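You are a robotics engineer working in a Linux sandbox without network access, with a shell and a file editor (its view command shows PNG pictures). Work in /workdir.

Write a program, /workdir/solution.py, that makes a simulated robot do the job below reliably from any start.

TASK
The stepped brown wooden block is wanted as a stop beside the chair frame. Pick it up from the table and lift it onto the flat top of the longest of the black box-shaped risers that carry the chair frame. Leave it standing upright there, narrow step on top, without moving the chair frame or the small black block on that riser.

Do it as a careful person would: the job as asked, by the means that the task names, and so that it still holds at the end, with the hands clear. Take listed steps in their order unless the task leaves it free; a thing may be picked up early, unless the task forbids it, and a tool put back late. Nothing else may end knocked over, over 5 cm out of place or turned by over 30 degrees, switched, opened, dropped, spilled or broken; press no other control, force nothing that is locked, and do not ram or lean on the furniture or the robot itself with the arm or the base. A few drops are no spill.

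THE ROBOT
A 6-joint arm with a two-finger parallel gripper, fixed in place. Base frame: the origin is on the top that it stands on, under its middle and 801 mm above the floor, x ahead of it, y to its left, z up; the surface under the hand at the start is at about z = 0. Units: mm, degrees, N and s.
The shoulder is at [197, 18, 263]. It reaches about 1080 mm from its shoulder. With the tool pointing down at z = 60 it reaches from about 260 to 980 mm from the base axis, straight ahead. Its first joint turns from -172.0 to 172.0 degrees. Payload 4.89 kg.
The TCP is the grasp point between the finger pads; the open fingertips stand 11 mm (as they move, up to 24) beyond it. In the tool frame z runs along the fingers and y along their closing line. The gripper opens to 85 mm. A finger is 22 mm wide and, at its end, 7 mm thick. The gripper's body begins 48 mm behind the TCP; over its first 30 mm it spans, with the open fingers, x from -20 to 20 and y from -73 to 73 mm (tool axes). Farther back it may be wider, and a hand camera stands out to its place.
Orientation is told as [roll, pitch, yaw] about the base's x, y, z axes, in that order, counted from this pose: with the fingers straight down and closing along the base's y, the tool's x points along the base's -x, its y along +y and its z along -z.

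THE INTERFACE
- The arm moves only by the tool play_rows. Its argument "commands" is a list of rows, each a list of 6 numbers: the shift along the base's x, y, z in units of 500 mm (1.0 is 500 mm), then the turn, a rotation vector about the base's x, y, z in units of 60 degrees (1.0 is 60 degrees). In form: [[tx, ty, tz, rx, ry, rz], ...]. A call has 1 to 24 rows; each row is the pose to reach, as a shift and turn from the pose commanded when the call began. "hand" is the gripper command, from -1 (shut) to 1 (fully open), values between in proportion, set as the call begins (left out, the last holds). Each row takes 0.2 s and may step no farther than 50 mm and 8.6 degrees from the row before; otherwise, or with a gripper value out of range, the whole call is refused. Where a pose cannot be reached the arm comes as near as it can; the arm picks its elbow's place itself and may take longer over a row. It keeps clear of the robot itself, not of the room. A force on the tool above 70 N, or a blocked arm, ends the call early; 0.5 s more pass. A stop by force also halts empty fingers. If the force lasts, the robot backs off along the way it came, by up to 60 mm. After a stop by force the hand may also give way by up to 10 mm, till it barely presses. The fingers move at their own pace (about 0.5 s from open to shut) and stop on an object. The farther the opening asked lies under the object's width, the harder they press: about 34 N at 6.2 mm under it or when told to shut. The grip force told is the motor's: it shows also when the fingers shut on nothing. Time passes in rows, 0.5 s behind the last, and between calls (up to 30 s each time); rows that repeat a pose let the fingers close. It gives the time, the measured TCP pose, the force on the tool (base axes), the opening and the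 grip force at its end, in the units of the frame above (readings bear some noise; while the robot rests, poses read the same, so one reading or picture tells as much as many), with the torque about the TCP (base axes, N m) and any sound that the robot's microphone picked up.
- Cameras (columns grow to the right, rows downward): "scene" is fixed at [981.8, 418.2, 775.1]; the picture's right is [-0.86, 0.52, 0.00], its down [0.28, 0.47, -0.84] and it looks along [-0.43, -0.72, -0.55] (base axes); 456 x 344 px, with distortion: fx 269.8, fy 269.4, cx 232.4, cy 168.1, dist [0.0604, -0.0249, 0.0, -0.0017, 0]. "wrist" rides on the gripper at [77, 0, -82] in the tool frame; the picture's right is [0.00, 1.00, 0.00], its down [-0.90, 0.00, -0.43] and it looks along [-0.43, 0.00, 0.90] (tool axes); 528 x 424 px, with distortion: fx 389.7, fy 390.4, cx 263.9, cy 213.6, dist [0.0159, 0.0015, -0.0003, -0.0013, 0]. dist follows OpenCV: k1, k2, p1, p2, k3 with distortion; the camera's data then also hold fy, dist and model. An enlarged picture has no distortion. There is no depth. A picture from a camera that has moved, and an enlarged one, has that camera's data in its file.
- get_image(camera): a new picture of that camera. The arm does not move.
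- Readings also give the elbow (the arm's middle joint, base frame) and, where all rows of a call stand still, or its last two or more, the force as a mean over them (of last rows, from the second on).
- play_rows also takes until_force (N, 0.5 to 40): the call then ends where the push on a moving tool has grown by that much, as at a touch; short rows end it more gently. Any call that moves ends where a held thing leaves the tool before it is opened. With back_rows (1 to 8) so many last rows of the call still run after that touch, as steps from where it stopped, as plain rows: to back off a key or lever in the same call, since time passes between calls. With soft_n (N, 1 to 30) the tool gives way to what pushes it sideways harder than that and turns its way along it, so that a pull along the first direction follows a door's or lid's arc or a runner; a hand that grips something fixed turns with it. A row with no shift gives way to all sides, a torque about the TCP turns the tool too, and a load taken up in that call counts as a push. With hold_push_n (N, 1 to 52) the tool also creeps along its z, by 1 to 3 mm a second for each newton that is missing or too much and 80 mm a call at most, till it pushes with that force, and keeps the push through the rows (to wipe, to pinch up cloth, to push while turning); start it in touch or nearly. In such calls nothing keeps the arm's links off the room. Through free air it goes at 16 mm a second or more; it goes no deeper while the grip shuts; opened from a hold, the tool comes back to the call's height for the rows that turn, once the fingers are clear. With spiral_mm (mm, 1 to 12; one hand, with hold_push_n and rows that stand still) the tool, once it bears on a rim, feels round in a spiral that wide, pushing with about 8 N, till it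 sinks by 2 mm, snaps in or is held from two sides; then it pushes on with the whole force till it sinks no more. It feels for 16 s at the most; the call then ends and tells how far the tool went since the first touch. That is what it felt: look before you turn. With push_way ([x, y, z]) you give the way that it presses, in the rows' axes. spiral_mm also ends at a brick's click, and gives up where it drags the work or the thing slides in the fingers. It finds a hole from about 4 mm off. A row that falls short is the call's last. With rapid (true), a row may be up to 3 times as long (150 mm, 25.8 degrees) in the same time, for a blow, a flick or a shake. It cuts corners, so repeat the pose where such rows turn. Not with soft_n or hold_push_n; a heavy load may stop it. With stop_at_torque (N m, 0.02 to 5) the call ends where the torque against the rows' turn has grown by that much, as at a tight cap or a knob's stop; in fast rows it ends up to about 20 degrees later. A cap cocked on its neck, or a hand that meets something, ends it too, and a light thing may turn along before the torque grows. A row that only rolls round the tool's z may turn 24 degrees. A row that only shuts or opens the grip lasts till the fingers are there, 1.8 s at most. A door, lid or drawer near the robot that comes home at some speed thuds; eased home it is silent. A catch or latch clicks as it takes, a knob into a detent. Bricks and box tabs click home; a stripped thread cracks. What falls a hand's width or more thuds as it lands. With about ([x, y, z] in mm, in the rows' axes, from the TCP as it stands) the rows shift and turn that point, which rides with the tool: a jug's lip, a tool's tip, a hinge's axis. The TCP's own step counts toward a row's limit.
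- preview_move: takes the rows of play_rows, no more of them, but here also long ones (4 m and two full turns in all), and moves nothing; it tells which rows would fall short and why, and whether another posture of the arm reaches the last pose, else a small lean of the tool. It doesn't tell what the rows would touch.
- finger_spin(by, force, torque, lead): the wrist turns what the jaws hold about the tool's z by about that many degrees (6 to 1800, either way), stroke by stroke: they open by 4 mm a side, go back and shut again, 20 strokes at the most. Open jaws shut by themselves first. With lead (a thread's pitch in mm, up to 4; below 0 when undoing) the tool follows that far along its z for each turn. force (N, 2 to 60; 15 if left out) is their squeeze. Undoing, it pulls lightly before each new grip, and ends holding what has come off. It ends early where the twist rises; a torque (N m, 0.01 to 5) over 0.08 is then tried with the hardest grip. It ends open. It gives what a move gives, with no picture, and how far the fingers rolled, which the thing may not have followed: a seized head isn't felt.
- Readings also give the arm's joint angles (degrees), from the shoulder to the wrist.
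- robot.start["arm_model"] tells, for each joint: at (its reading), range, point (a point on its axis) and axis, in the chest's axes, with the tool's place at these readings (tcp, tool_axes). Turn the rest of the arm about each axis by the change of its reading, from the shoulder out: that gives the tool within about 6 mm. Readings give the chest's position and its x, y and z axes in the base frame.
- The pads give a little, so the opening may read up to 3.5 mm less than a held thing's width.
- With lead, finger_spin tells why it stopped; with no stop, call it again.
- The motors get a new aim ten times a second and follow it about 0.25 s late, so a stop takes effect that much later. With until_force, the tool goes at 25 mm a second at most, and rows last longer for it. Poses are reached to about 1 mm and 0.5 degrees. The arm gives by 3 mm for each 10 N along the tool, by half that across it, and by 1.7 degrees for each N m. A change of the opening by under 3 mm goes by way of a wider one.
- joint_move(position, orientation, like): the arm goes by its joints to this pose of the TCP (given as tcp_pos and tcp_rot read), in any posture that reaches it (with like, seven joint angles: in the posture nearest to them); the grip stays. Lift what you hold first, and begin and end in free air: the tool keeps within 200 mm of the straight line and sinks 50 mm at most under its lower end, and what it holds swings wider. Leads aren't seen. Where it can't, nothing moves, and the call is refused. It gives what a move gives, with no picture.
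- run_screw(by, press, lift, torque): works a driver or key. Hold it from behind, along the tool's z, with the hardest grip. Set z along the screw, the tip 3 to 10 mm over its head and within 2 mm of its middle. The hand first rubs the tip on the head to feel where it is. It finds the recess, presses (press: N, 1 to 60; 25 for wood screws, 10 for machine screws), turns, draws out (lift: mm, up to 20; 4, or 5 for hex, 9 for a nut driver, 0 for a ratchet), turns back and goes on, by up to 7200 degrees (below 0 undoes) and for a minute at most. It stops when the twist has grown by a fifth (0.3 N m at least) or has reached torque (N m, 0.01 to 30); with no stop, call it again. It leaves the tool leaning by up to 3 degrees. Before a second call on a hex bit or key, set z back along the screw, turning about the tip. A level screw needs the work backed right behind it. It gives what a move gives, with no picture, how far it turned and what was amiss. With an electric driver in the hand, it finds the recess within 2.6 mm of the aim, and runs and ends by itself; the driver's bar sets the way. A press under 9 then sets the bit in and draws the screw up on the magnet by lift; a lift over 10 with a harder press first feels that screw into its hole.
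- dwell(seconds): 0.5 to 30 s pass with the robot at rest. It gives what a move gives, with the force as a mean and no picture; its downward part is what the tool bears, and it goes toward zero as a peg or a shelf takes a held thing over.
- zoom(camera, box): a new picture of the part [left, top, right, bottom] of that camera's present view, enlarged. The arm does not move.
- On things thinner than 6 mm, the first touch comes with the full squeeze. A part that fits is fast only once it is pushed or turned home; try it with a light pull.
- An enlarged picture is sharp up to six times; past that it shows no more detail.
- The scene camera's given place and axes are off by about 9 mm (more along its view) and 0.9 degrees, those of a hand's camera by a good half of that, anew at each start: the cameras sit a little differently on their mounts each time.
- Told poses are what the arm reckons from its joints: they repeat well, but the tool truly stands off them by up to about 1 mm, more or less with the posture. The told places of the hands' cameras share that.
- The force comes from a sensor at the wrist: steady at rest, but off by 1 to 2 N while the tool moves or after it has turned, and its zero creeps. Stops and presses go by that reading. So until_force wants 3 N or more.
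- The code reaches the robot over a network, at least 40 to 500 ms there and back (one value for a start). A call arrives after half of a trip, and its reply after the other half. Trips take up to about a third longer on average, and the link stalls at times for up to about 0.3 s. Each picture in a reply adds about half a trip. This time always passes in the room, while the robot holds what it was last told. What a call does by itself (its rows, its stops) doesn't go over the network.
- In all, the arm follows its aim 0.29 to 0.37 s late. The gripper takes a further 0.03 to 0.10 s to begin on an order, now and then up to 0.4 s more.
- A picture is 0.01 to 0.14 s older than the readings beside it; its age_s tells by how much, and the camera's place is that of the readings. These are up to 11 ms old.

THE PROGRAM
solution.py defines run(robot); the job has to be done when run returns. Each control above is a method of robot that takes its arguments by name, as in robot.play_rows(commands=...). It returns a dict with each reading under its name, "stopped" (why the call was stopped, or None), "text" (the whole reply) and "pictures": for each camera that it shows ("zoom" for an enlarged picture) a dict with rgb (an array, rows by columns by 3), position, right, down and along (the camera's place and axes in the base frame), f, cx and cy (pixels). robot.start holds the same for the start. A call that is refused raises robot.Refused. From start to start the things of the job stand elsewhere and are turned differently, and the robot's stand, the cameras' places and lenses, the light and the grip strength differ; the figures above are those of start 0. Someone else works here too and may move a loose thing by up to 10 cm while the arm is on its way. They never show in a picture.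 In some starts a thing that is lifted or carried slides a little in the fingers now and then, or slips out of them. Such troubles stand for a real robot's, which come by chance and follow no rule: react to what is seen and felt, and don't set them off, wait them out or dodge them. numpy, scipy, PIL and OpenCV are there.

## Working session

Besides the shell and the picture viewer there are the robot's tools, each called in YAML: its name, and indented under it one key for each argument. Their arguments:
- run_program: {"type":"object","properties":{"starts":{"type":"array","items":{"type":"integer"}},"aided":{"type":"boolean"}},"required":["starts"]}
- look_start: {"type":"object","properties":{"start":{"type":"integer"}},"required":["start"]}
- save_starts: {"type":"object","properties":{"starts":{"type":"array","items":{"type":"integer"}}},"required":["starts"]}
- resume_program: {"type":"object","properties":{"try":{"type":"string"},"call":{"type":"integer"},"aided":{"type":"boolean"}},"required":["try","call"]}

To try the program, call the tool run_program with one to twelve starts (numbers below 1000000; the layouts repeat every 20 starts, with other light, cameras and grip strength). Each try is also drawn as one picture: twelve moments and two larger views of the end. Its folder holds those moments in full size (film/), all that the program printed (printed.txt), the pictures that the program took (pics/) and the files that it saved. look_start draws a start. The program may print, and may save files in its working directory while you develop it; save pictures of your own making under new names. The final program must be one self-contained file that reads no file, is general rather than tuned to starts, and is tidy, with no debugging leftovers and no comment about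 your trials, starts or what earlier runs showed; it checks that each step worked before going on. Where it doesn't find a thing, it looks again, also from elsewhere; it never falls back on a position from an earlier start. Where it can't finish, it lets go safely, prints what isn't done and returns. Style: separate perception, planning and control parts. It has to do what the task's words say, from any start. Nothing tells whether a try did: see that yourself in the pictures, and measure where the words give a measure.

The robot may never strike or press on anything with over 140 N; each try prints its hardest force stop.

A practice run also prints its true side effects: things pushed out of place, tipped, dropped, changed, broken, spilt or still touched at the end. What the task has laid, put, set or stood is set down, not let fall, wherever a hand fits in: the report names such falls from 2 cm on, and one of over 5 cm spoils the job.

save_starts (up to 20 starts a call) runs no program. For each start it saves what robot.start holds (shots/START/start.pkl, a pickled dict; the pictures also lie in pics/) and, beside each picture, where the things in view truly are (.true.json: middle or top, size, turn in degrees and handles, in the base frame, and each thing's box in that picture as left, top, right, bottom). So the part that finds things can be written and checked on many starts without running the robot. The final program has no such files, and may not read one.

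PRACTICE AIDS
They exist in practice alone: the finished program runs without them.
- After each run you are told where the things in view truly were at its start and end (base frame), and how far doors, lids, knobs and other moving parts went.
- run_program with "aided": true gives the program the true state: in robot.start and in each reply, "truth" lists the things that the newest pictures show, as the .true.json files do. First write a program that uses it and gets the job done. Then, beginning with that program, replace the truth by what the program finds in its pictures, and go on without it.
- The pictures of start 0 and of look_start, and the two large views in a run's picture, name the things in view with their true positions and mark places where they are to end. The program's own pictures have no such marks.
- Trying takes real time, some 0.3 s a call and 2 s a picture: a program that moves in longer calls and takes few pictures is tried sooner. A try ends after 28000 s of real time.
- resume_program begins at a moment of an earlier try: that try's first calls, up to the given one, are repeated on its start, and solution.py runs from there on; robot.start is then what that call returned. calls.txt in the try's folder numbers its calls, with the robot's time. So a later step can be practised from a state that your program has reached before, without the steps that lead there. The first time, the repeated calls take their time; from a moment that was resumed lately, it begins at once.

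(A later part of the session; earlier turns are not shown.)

View /workdir/pics/m_scene0.png

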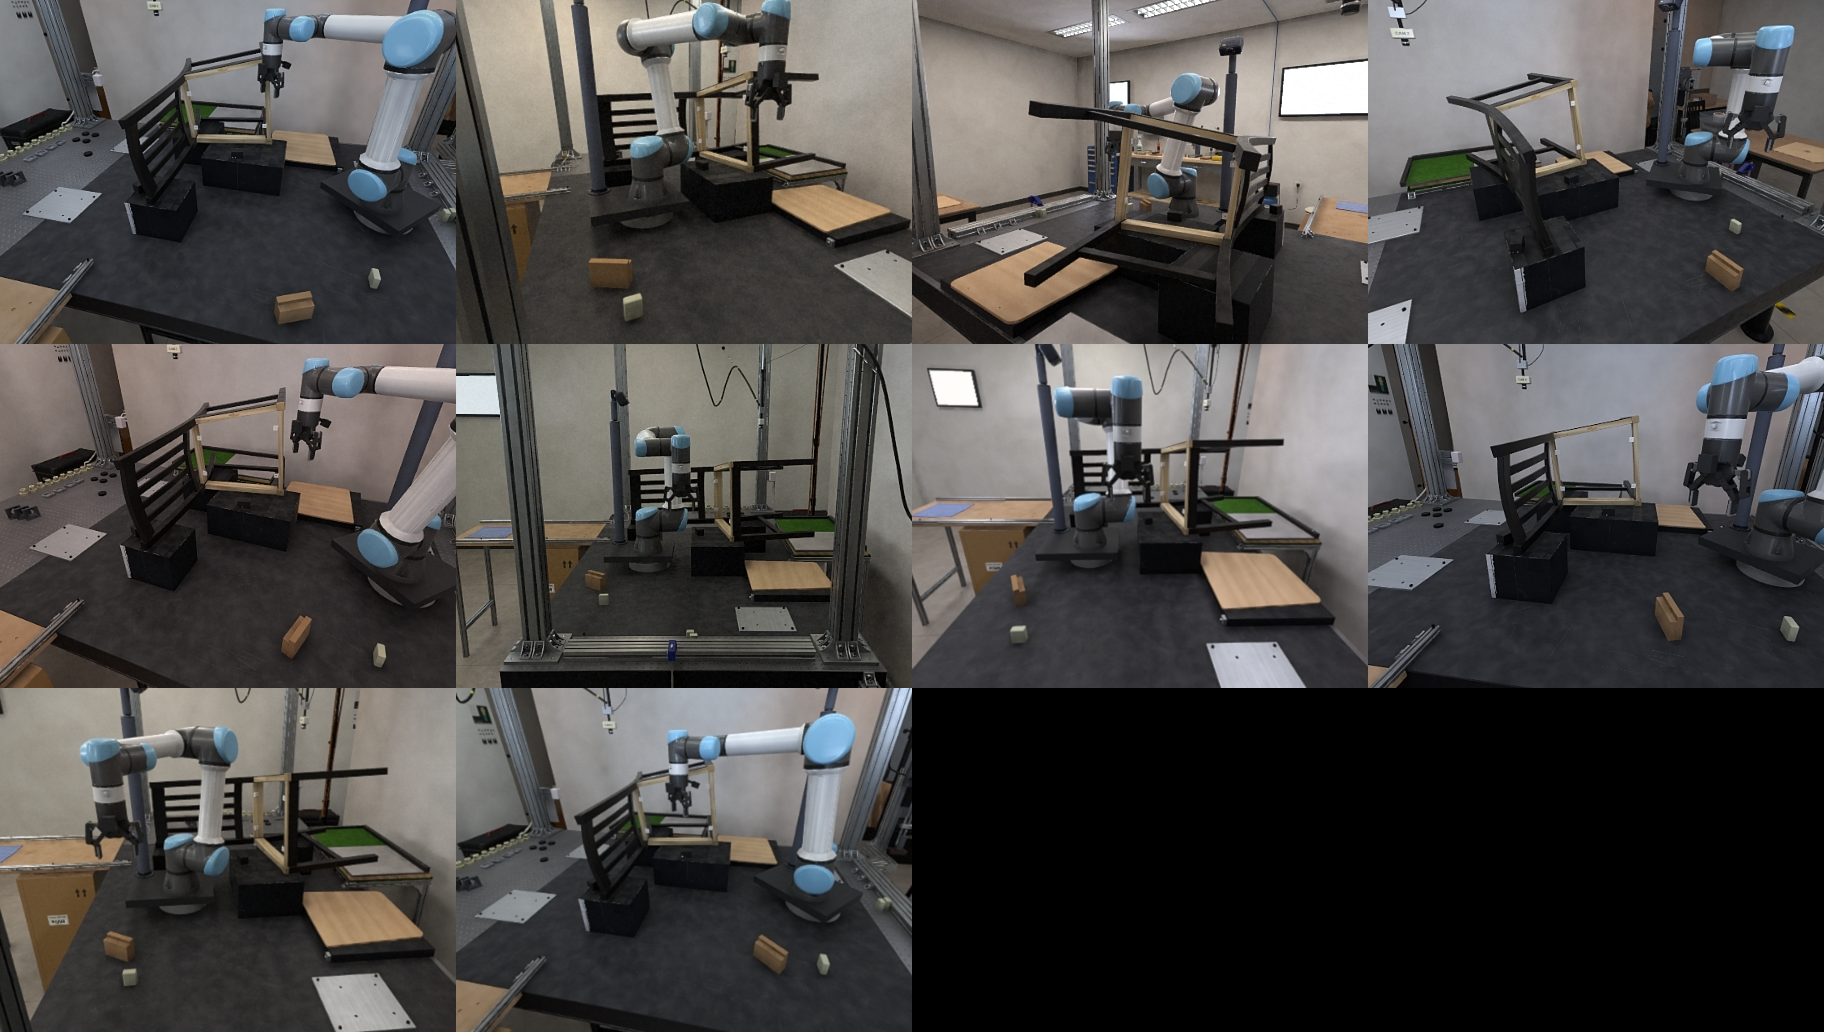

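View /workdir/pics/m_wrist0.png

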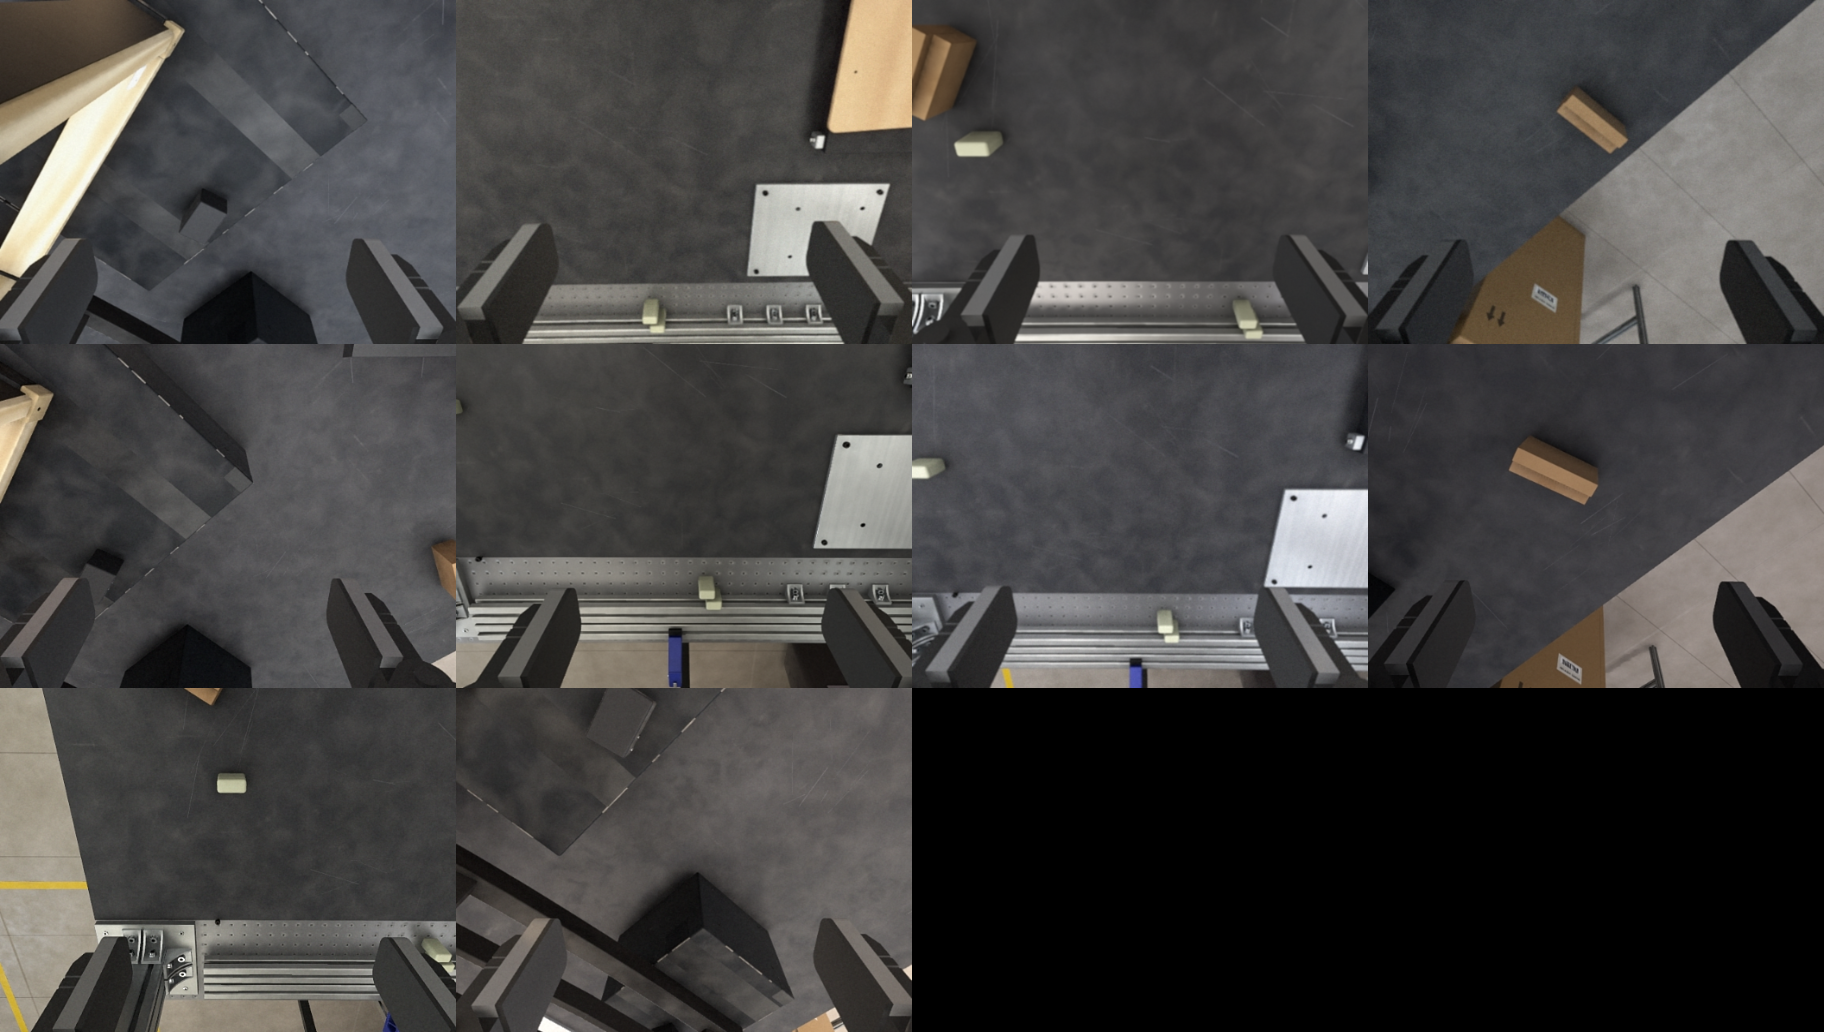

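View /workdir/pics/m_scene1.png

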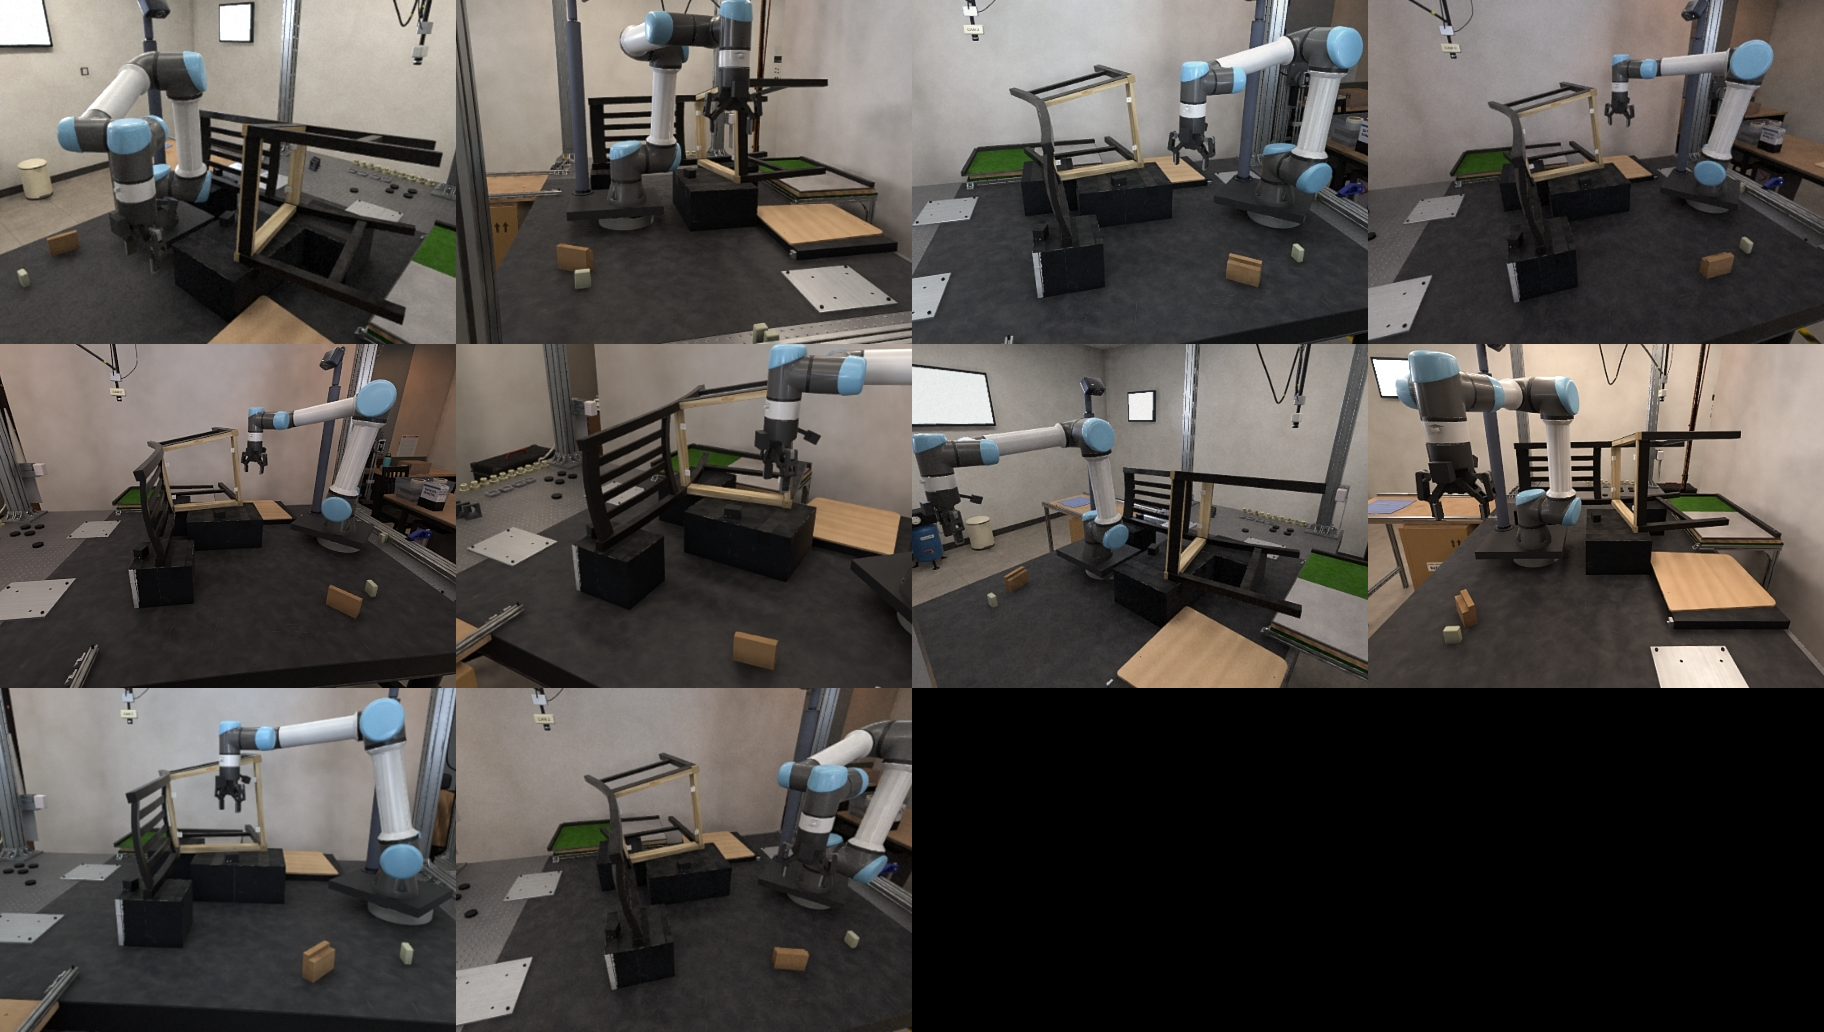

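View /workdir/pics/m_wrist1.png

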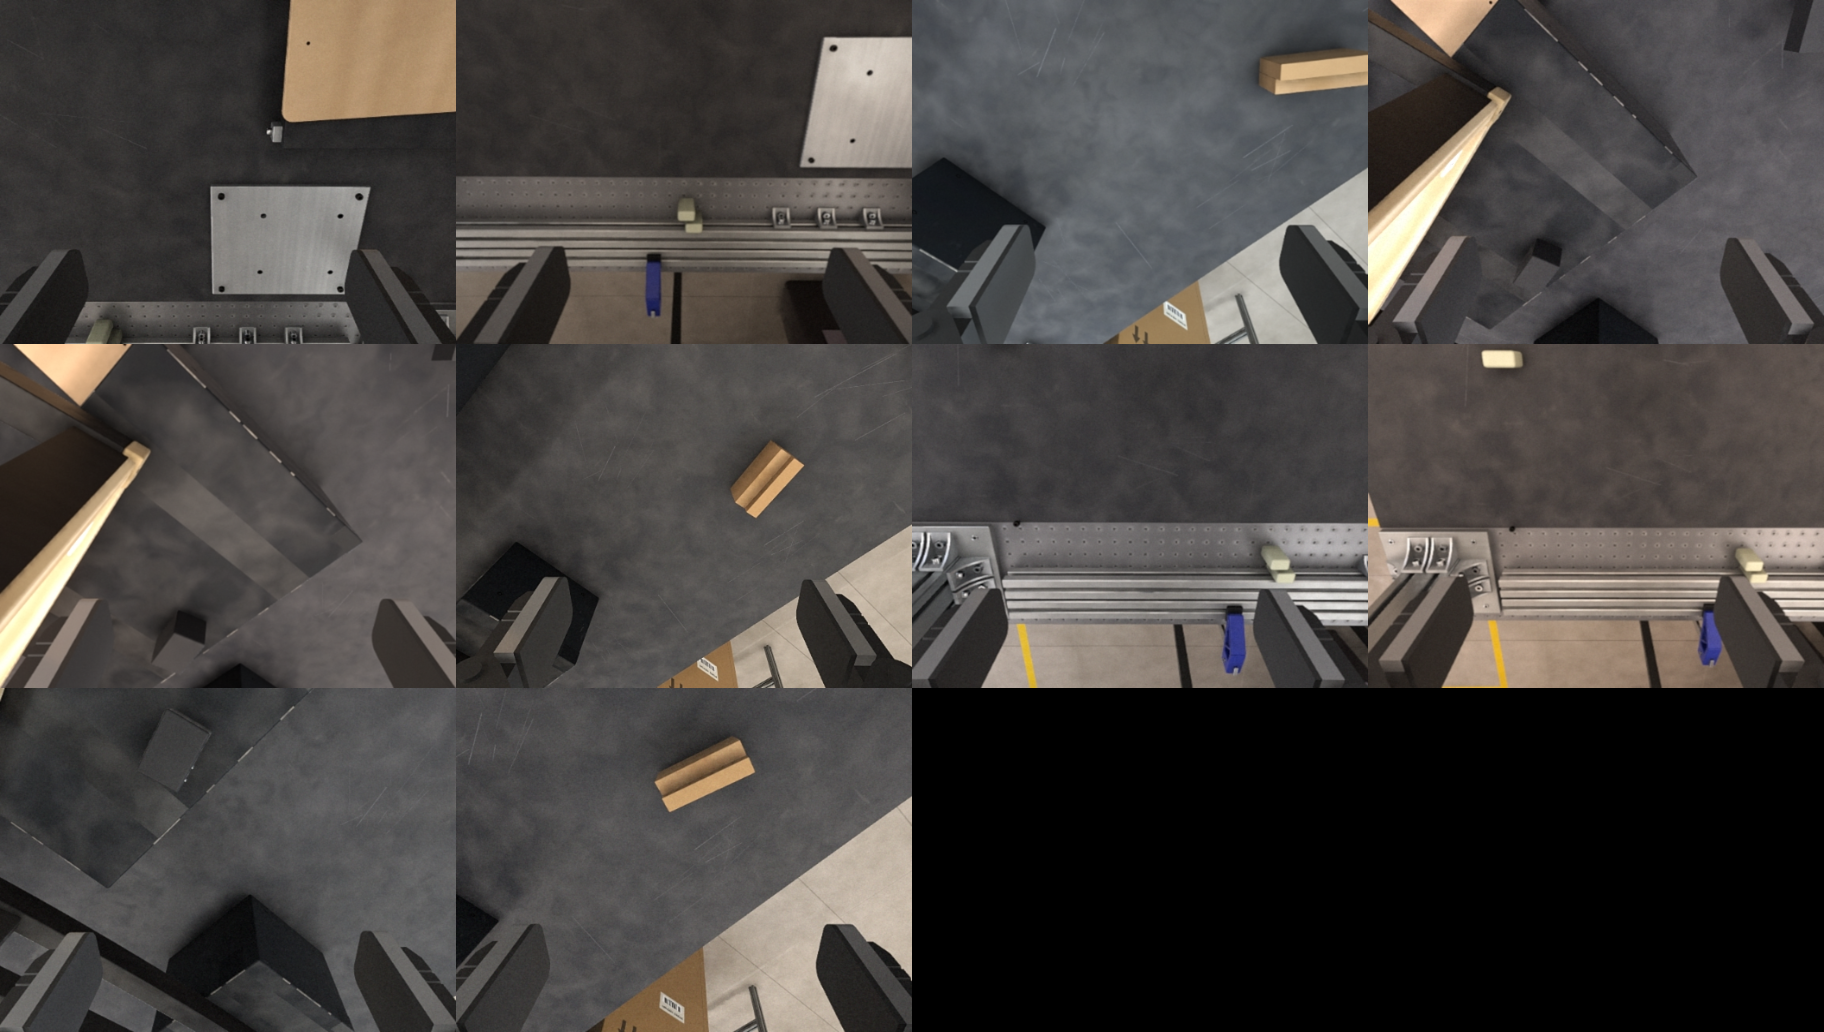

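look_start:
  start: 1

```text
clock: 0.0
tcp_pos: [352.5, 299.1, 420.5]
tcp_rot: [0.0, 0.0, 0.1]
wrist_force: [0.0, 0.0, 0.0]
torque: [0.0, 0.0, 0.0]
finger_gap: 85.2
grasp_force: 0.0
joint angles: [27.0, -13.0, 0.0, 105.1, 92.1, 90.0, 26.9]
elbow: [-28.0, -36.9, 676.9]
chest position: [0.1, -0.0, 262.9]
chest axes: [[1.0, 0.0, 0.0], [0.0, 1.0, 0.0], [0.0, 0.0, 1.0]]
pictures: runs/002_start1/pics/000_scene.png, runs/002_start1/pics/000_wrist.png
```

```bash
mkdir -p /workdir/dev; cd /workdir/dev; cat > common.py <<'EOF'
import pickle, json, numpy as np, cv2
def start(s): return pickle.load(open(f'/workdir/shots/{s}/start.pkl','rb'))
def truth(s):
    out={}
    for c in ('scene','wrist'):
        for t in json.load(open(f'/workdir/shots/{s}/pics/000_{c}.true.json'))['things']: out[t['name']]=t
    return out
def room(s):
    """(x,y,yaw) of the room frame (layout A) in the base frame of start s"""
    t=truth(s%20); c=t['long stop block']; a=np.radians(c['yaw']-14)
    R=np.array([[np.cos(a),-np.sin(a)],[np.sin(a),np.cos(a)]])
    o=np.array(c['centre'][:2])-R@[-42,272]
    b=np.round(-R.T@o/50)*50
    o=-R@b
    return np.array([o[0],o[1],a])
def place(pose,P):
    P=np.array(P,float); c,s=np.cos(pose[2]),np.sin(pose[2]); Q=P.copy()
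    Q[...,0]=pose[0]+c*P[...,0]-s*P[...,1]; Q[...,1]=pose[1]+s*P[...,0]+c*P[...,1]; return Q
def unplace(pose,P):
    P=np.array(P,float); c,s=np.cos(pose[2]),np.sin(pose[2]); Q=P.copy()
    x=P[...,0]-pose[0]; y=P[...,1]-pose[1]
    Q[...,0]=c*x+s*y; Q[...,1]=-s*x+c*y; return Q
def proj(p,P):
    R=np.array([p['right'],p['down'],p['along']]); q=(np.asarray(P,float)-p['position'])@R.T
    z=np.maximum(q[...,2],1); x=q[...,0]/z; y=q[...,1]/z
    d=p.get('dist'); 
    if d is not None:
        k1,k2,p1,p2,k3=d; r2=np.minimum(x*x+y*y,1.6); g=1+k1*r2+k2*r2**2+k3*r2**3
        x,y=x*g+2*p1*x*y+p2*(r2+2*x*x), y*g+p1*(r2+2*y*y)+2*p2*x*y
    return np.stack([p['cx']+p['f']*x,p['cy']+p.get('fy',p['f'])*y],-1)
def ray(p,uv):
    K=np.array([[p['f'],0,p['cx']],[0,p.get('fy',p['f']),p['cy']],[0,0,1]])
    d=p.get('dist'); d=np.zeros(5) if d is None else np.array(d,float)
    n=cv2.undistortPoints(np.array(uv,float).reshape(-1,1,2),K,d).reshape(-1,2)
    R=np.array([p['right'],p['down'],p['along']])
    return np.c_[n,np.ones(len(n))]@R
def onplane(p,uv,z):
    r=ray(p,uv); o=np.array(p['position']); return o+r*((z-o[2])/r[:,2:3])
def ortho(p,pose,z,xr,yr,res=1.0):
    X,Y=np.meshgrid(np.arange(xr[0],xr[1],res),np.arange(yr[1],yr[0],-res))
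    uv=proj(p,place(pose,np.stack([X,Y,X*0+z],-1))).astype(np.float32)
    return cv2.remap(p['rgb'],uv[...,0],uv[...,1],cv2.INTER_LINEAR)
def loadpic(path):
    p=json.load(open(path.replace('.png','.json'))); p['rgb']=cv2.imread(path)[...,::-1].copy()
    for k in ('position','right','down','along'): p[k]=np.array(p[k],float)
    return p
def save(name,rgb): cv2.imwrite('/workdir/pics/'+name,np.ascontiguousarray(rgb[...,::-1]) if rgb.ndim==3 else rgb)
def grid(ims,n):
    h=max(i.shape[0] for i in ims); w=max(i.shape[1] for i in ims)
    ims=[np.pad(i,((0,h-i.shape[0]),(0,w-i.shape[1]),(0,0))) for i in ims]
    ims=ims+[ims[0]*0]*((-len(ims))%n)
    return np.vstack([np.hstack(ims[i:i+n]) for i in range(0,len(ims),n)])
def gam(im,g=0.6): return (255*(im/255.)**g).astype(np.uint8)
EOF
python3 -c "
from common import *
for s in range(20):
    r=room(s); print(s, unplace(r,[0,0,0])[:2].round(), np.degrees(-r[2]), 'block',unplace(r,truth(s)['stepped wooden block']['centre']).round(), 'tcp',unplace(r,start(s)['tcp_pos']).round(),'cam',unplace(r,start(s)['pictures']['scene']['position']).round())
ims=[]
for s in [0,4,9,13,14,18]:
    p=start(s)['pictures']['wrist']; im=gam(ortho(p,room(s),160,(-300,250),(150,550)))
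    f=lambda x,y:(int(x+300),int(550-y))
    cv2.rectangle(im,f(-204,227),f(172,497),(255,0,0),1); cv2.rectangle(im,f(-180,245),f(100,355),(0,255,0),1)
    ims.append(im)
save('o.png',grid(ims,3))
"
```

```text
0 [600. 200.] -135.0 block [ 259. -316.   37.] tcp [ 79. 355. 442.] cam [ 201. -790.  775.]
1 [0. 0.] -0.0 block [ 367. -181.   37.] tcp [352. 299. 420.] cam [1014. -224.  491.]
2 [0. 0.] -0.0 block [ 406. -178.   37.] tcp [430.  63. 350.] cam [-570. 1239.  520.]
3 [600. 200.] -135.0 block [ 249. -305.   37.] tcp [ 295. -268.  437.] cam [-408. -750.  689.]
4 [600. 200.] -135.0 block [ 278. -182.   37.] tcp [177. 281. 426.] cam [ 281. -730.  761.]
5 [0. 0.] -0.0 block [ 306. -228.   37.] tcp [522. 196. 439.] cam [2376.  254.  865.]
6 [0. 0.] -0.0 block [ 301. -230.   37.] tcp [427. 181. 445.] cam [1106.  186.  658.]
7 [600. 200.] -135.0 block [ 185. -173.   37.] tcp [ 251. -176.  362.] cam [  75. -791.  547.]
8 [0. 0.] -0.0 block [ 354. -209.   37.] tcp [ 476. -146.  431.] cam [1420.   76.  806.]
9 [550. 200.] -135.0 block [ 333. -153.   37.] tcp [-50. 187. 414.] cam [ 183. -791.  703.]
10 [0. 0.] -0.0 block [ 331. -246.   37.] tcp [404. 440. 342.] cam [731. 981. 793.]
11 [0. 0.] -0.0 block [ 385. -176.   37.] tcp [597. 232. 439.] cam [1503.  -82.  552.]
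12 [600. 150.] -135.0 block [ 268. -208.   37.] tcp [124. -85. 364.] cam [ -275. -1103.   765.]
13 [600. 200.] -135.0 block [ 315. -209.   37.] tcp [156. 369. 412.] cam [-264. -756.  701.]
14 [600. 250.] -135.0 block [ 354. -212.   37.] tcp [143. 379. 371.] cam [-107. -833.  609.]
15 [600. 250.] -135.0 block [ 220. -143.   37.] tcp [189.  -9. 420.] cam [ 538. -989.  782.]
16 [0. 0.] -0.0 block [ 368. -208.   37.] tcp [619.  15. 400.] cam [854. 954. 742.]
17 [0. 0.] -0.0 block [ 402. -154.   37.] tcp [581. -30. 432.] cam [1150.  235.  652.]
18 [600. 200.] -135.0 block [ 238. -234.   37.] tcp [-46. 209. 385.] cam [   68. -1165.   612.]
19 [550. 150.] -135.0 block [ 225. -183.   37.] tcp [ 209. -171.  357.] cam [-243. -709.  772.]
```

View /workdir/pics/o.png

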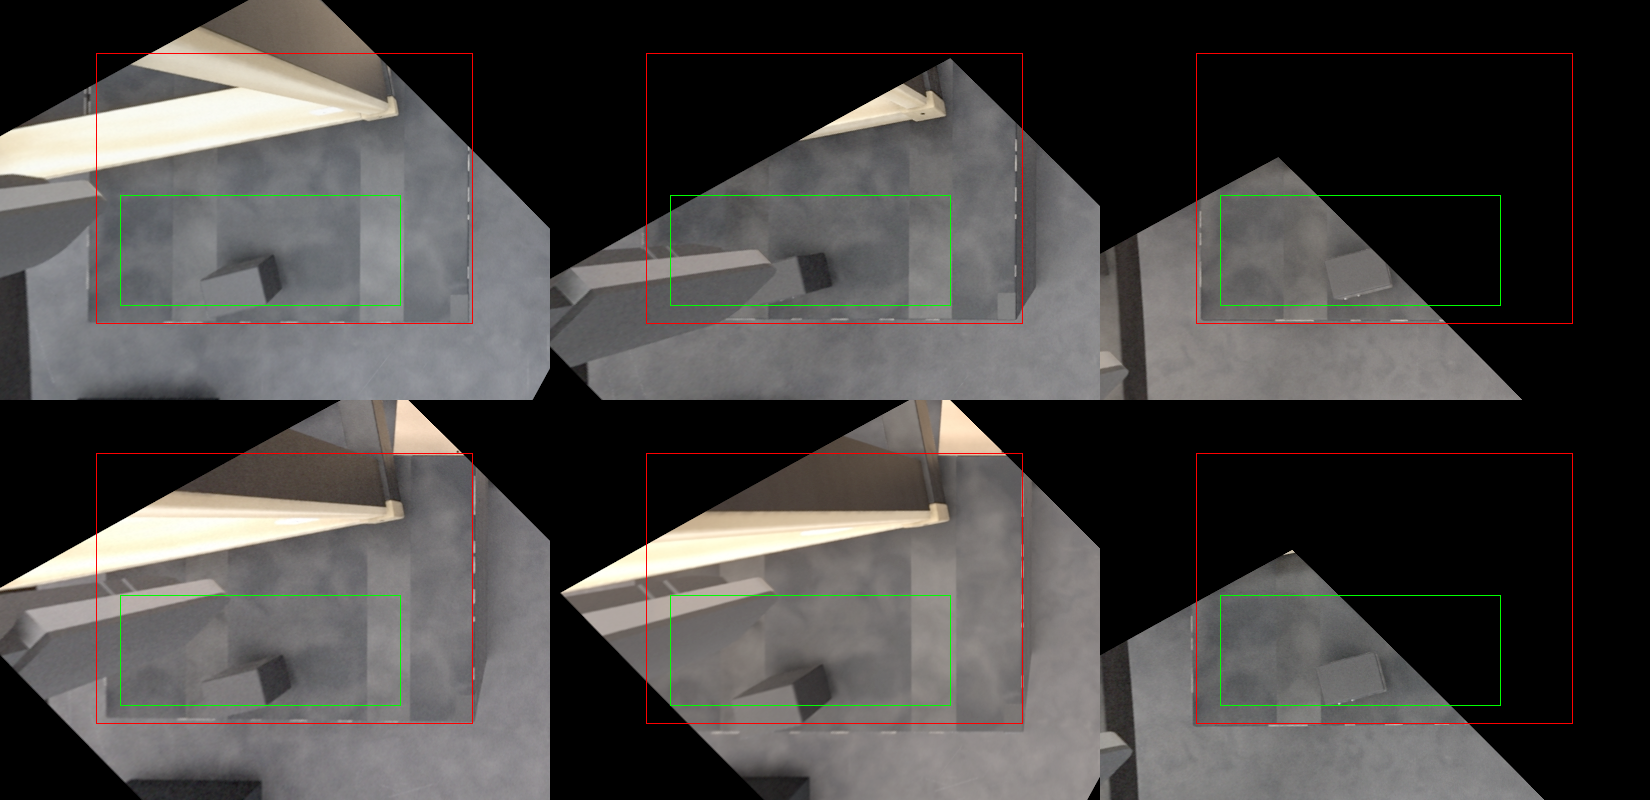

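```bash
cd /workdir; cat > dev/mini.py <<'EOF'
import numpy as np, pickle
from scipy.spatial.transform import Rotation as Rot
class Arm:
    def __init__(s,robot): s.r=robot; s.last=robot.start
    def pose(s): return np.array(s.last['tcp_pos'],float), Rot.from_euler('xyz',s.last['tcp_rot'],degrees=True)
    def go(s,p,rot,step=40,ang=7,**kw):
        if not isinstance(rot,Rot): rot=Rot.from_euler('z',rot,degrees=True)
        while True:
            p0,r0=s.pose(); d=np.array(p)-p0; w=(rot*r0.inv()).as_rotvec(degrees=True)
            n=int(max(1,np.ceil(np.linalg.norm(d)/step),np.ceil(np.linalg.norm(w)/ang)))
            rows=[[*(d*k/n/500),*(w*k/n/60)] for k in range(1,min(n,24)+1)]
            s.last=s.r.play_rows(commands=[[float(v) for v in r] for r in rows],**kw)
            if s.last['stopped']: print('STOPPED',s.last['stopped']); return False
            if n<=24: return True
    def hand(s,h):
        s.last=s.r.play_rows(commands=[[0]*6]*3,hand=h)
def things(rep): return {t['name']:t for t in rep['truth']}
def roomframe(T):
    c=T['long stop block']; a=np.radians(c['yaw']-14)
    R=np.array([[np.cos(a),-np.sin(a)],[np.sin(a),np.cos(a)]]); o=np.array(c['centre'][:2])-R@[-42,272]
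    return (lambda x,y,z:np.r_[o+R@[x,y],z]), np.degrees(a)
EOF
cat dev/mini.py > solution.py; cat >> solution.py <<'EOF'
def run(robot):
    print(robot.start.keys()); print(robot.start['truth'])
    T=things(robot.start); W,a=roomframe(T)
    p=robot.start['pictures']['scene']
    P=np.array([W(x,y,z) for x,y in [(-330,-120),(-100,-120),(180,220),(180,500),(20,850),(-420,800)] for z in (0,580)])
    q=(P-p['position'])@np.array([p['right'],p['down'],p['along']]).T
    uv=q[:,:2]/q[:,2:]*p['f']+[p['cx'],p['cy']]
    lo=np.maximum(uv.min(0)-5,0); hi=np.minimum(uv.max(0)+5,[455,343])
    z=robot.zoom(camera='scene',box=[int(v) for v in (*lo,*hi)])
    print(z['text'], {k:(v if k!='rgb' else v.shape) for k,v in z['pictures']['zoom'].items()})
EOF
```

```text
(no output)
```

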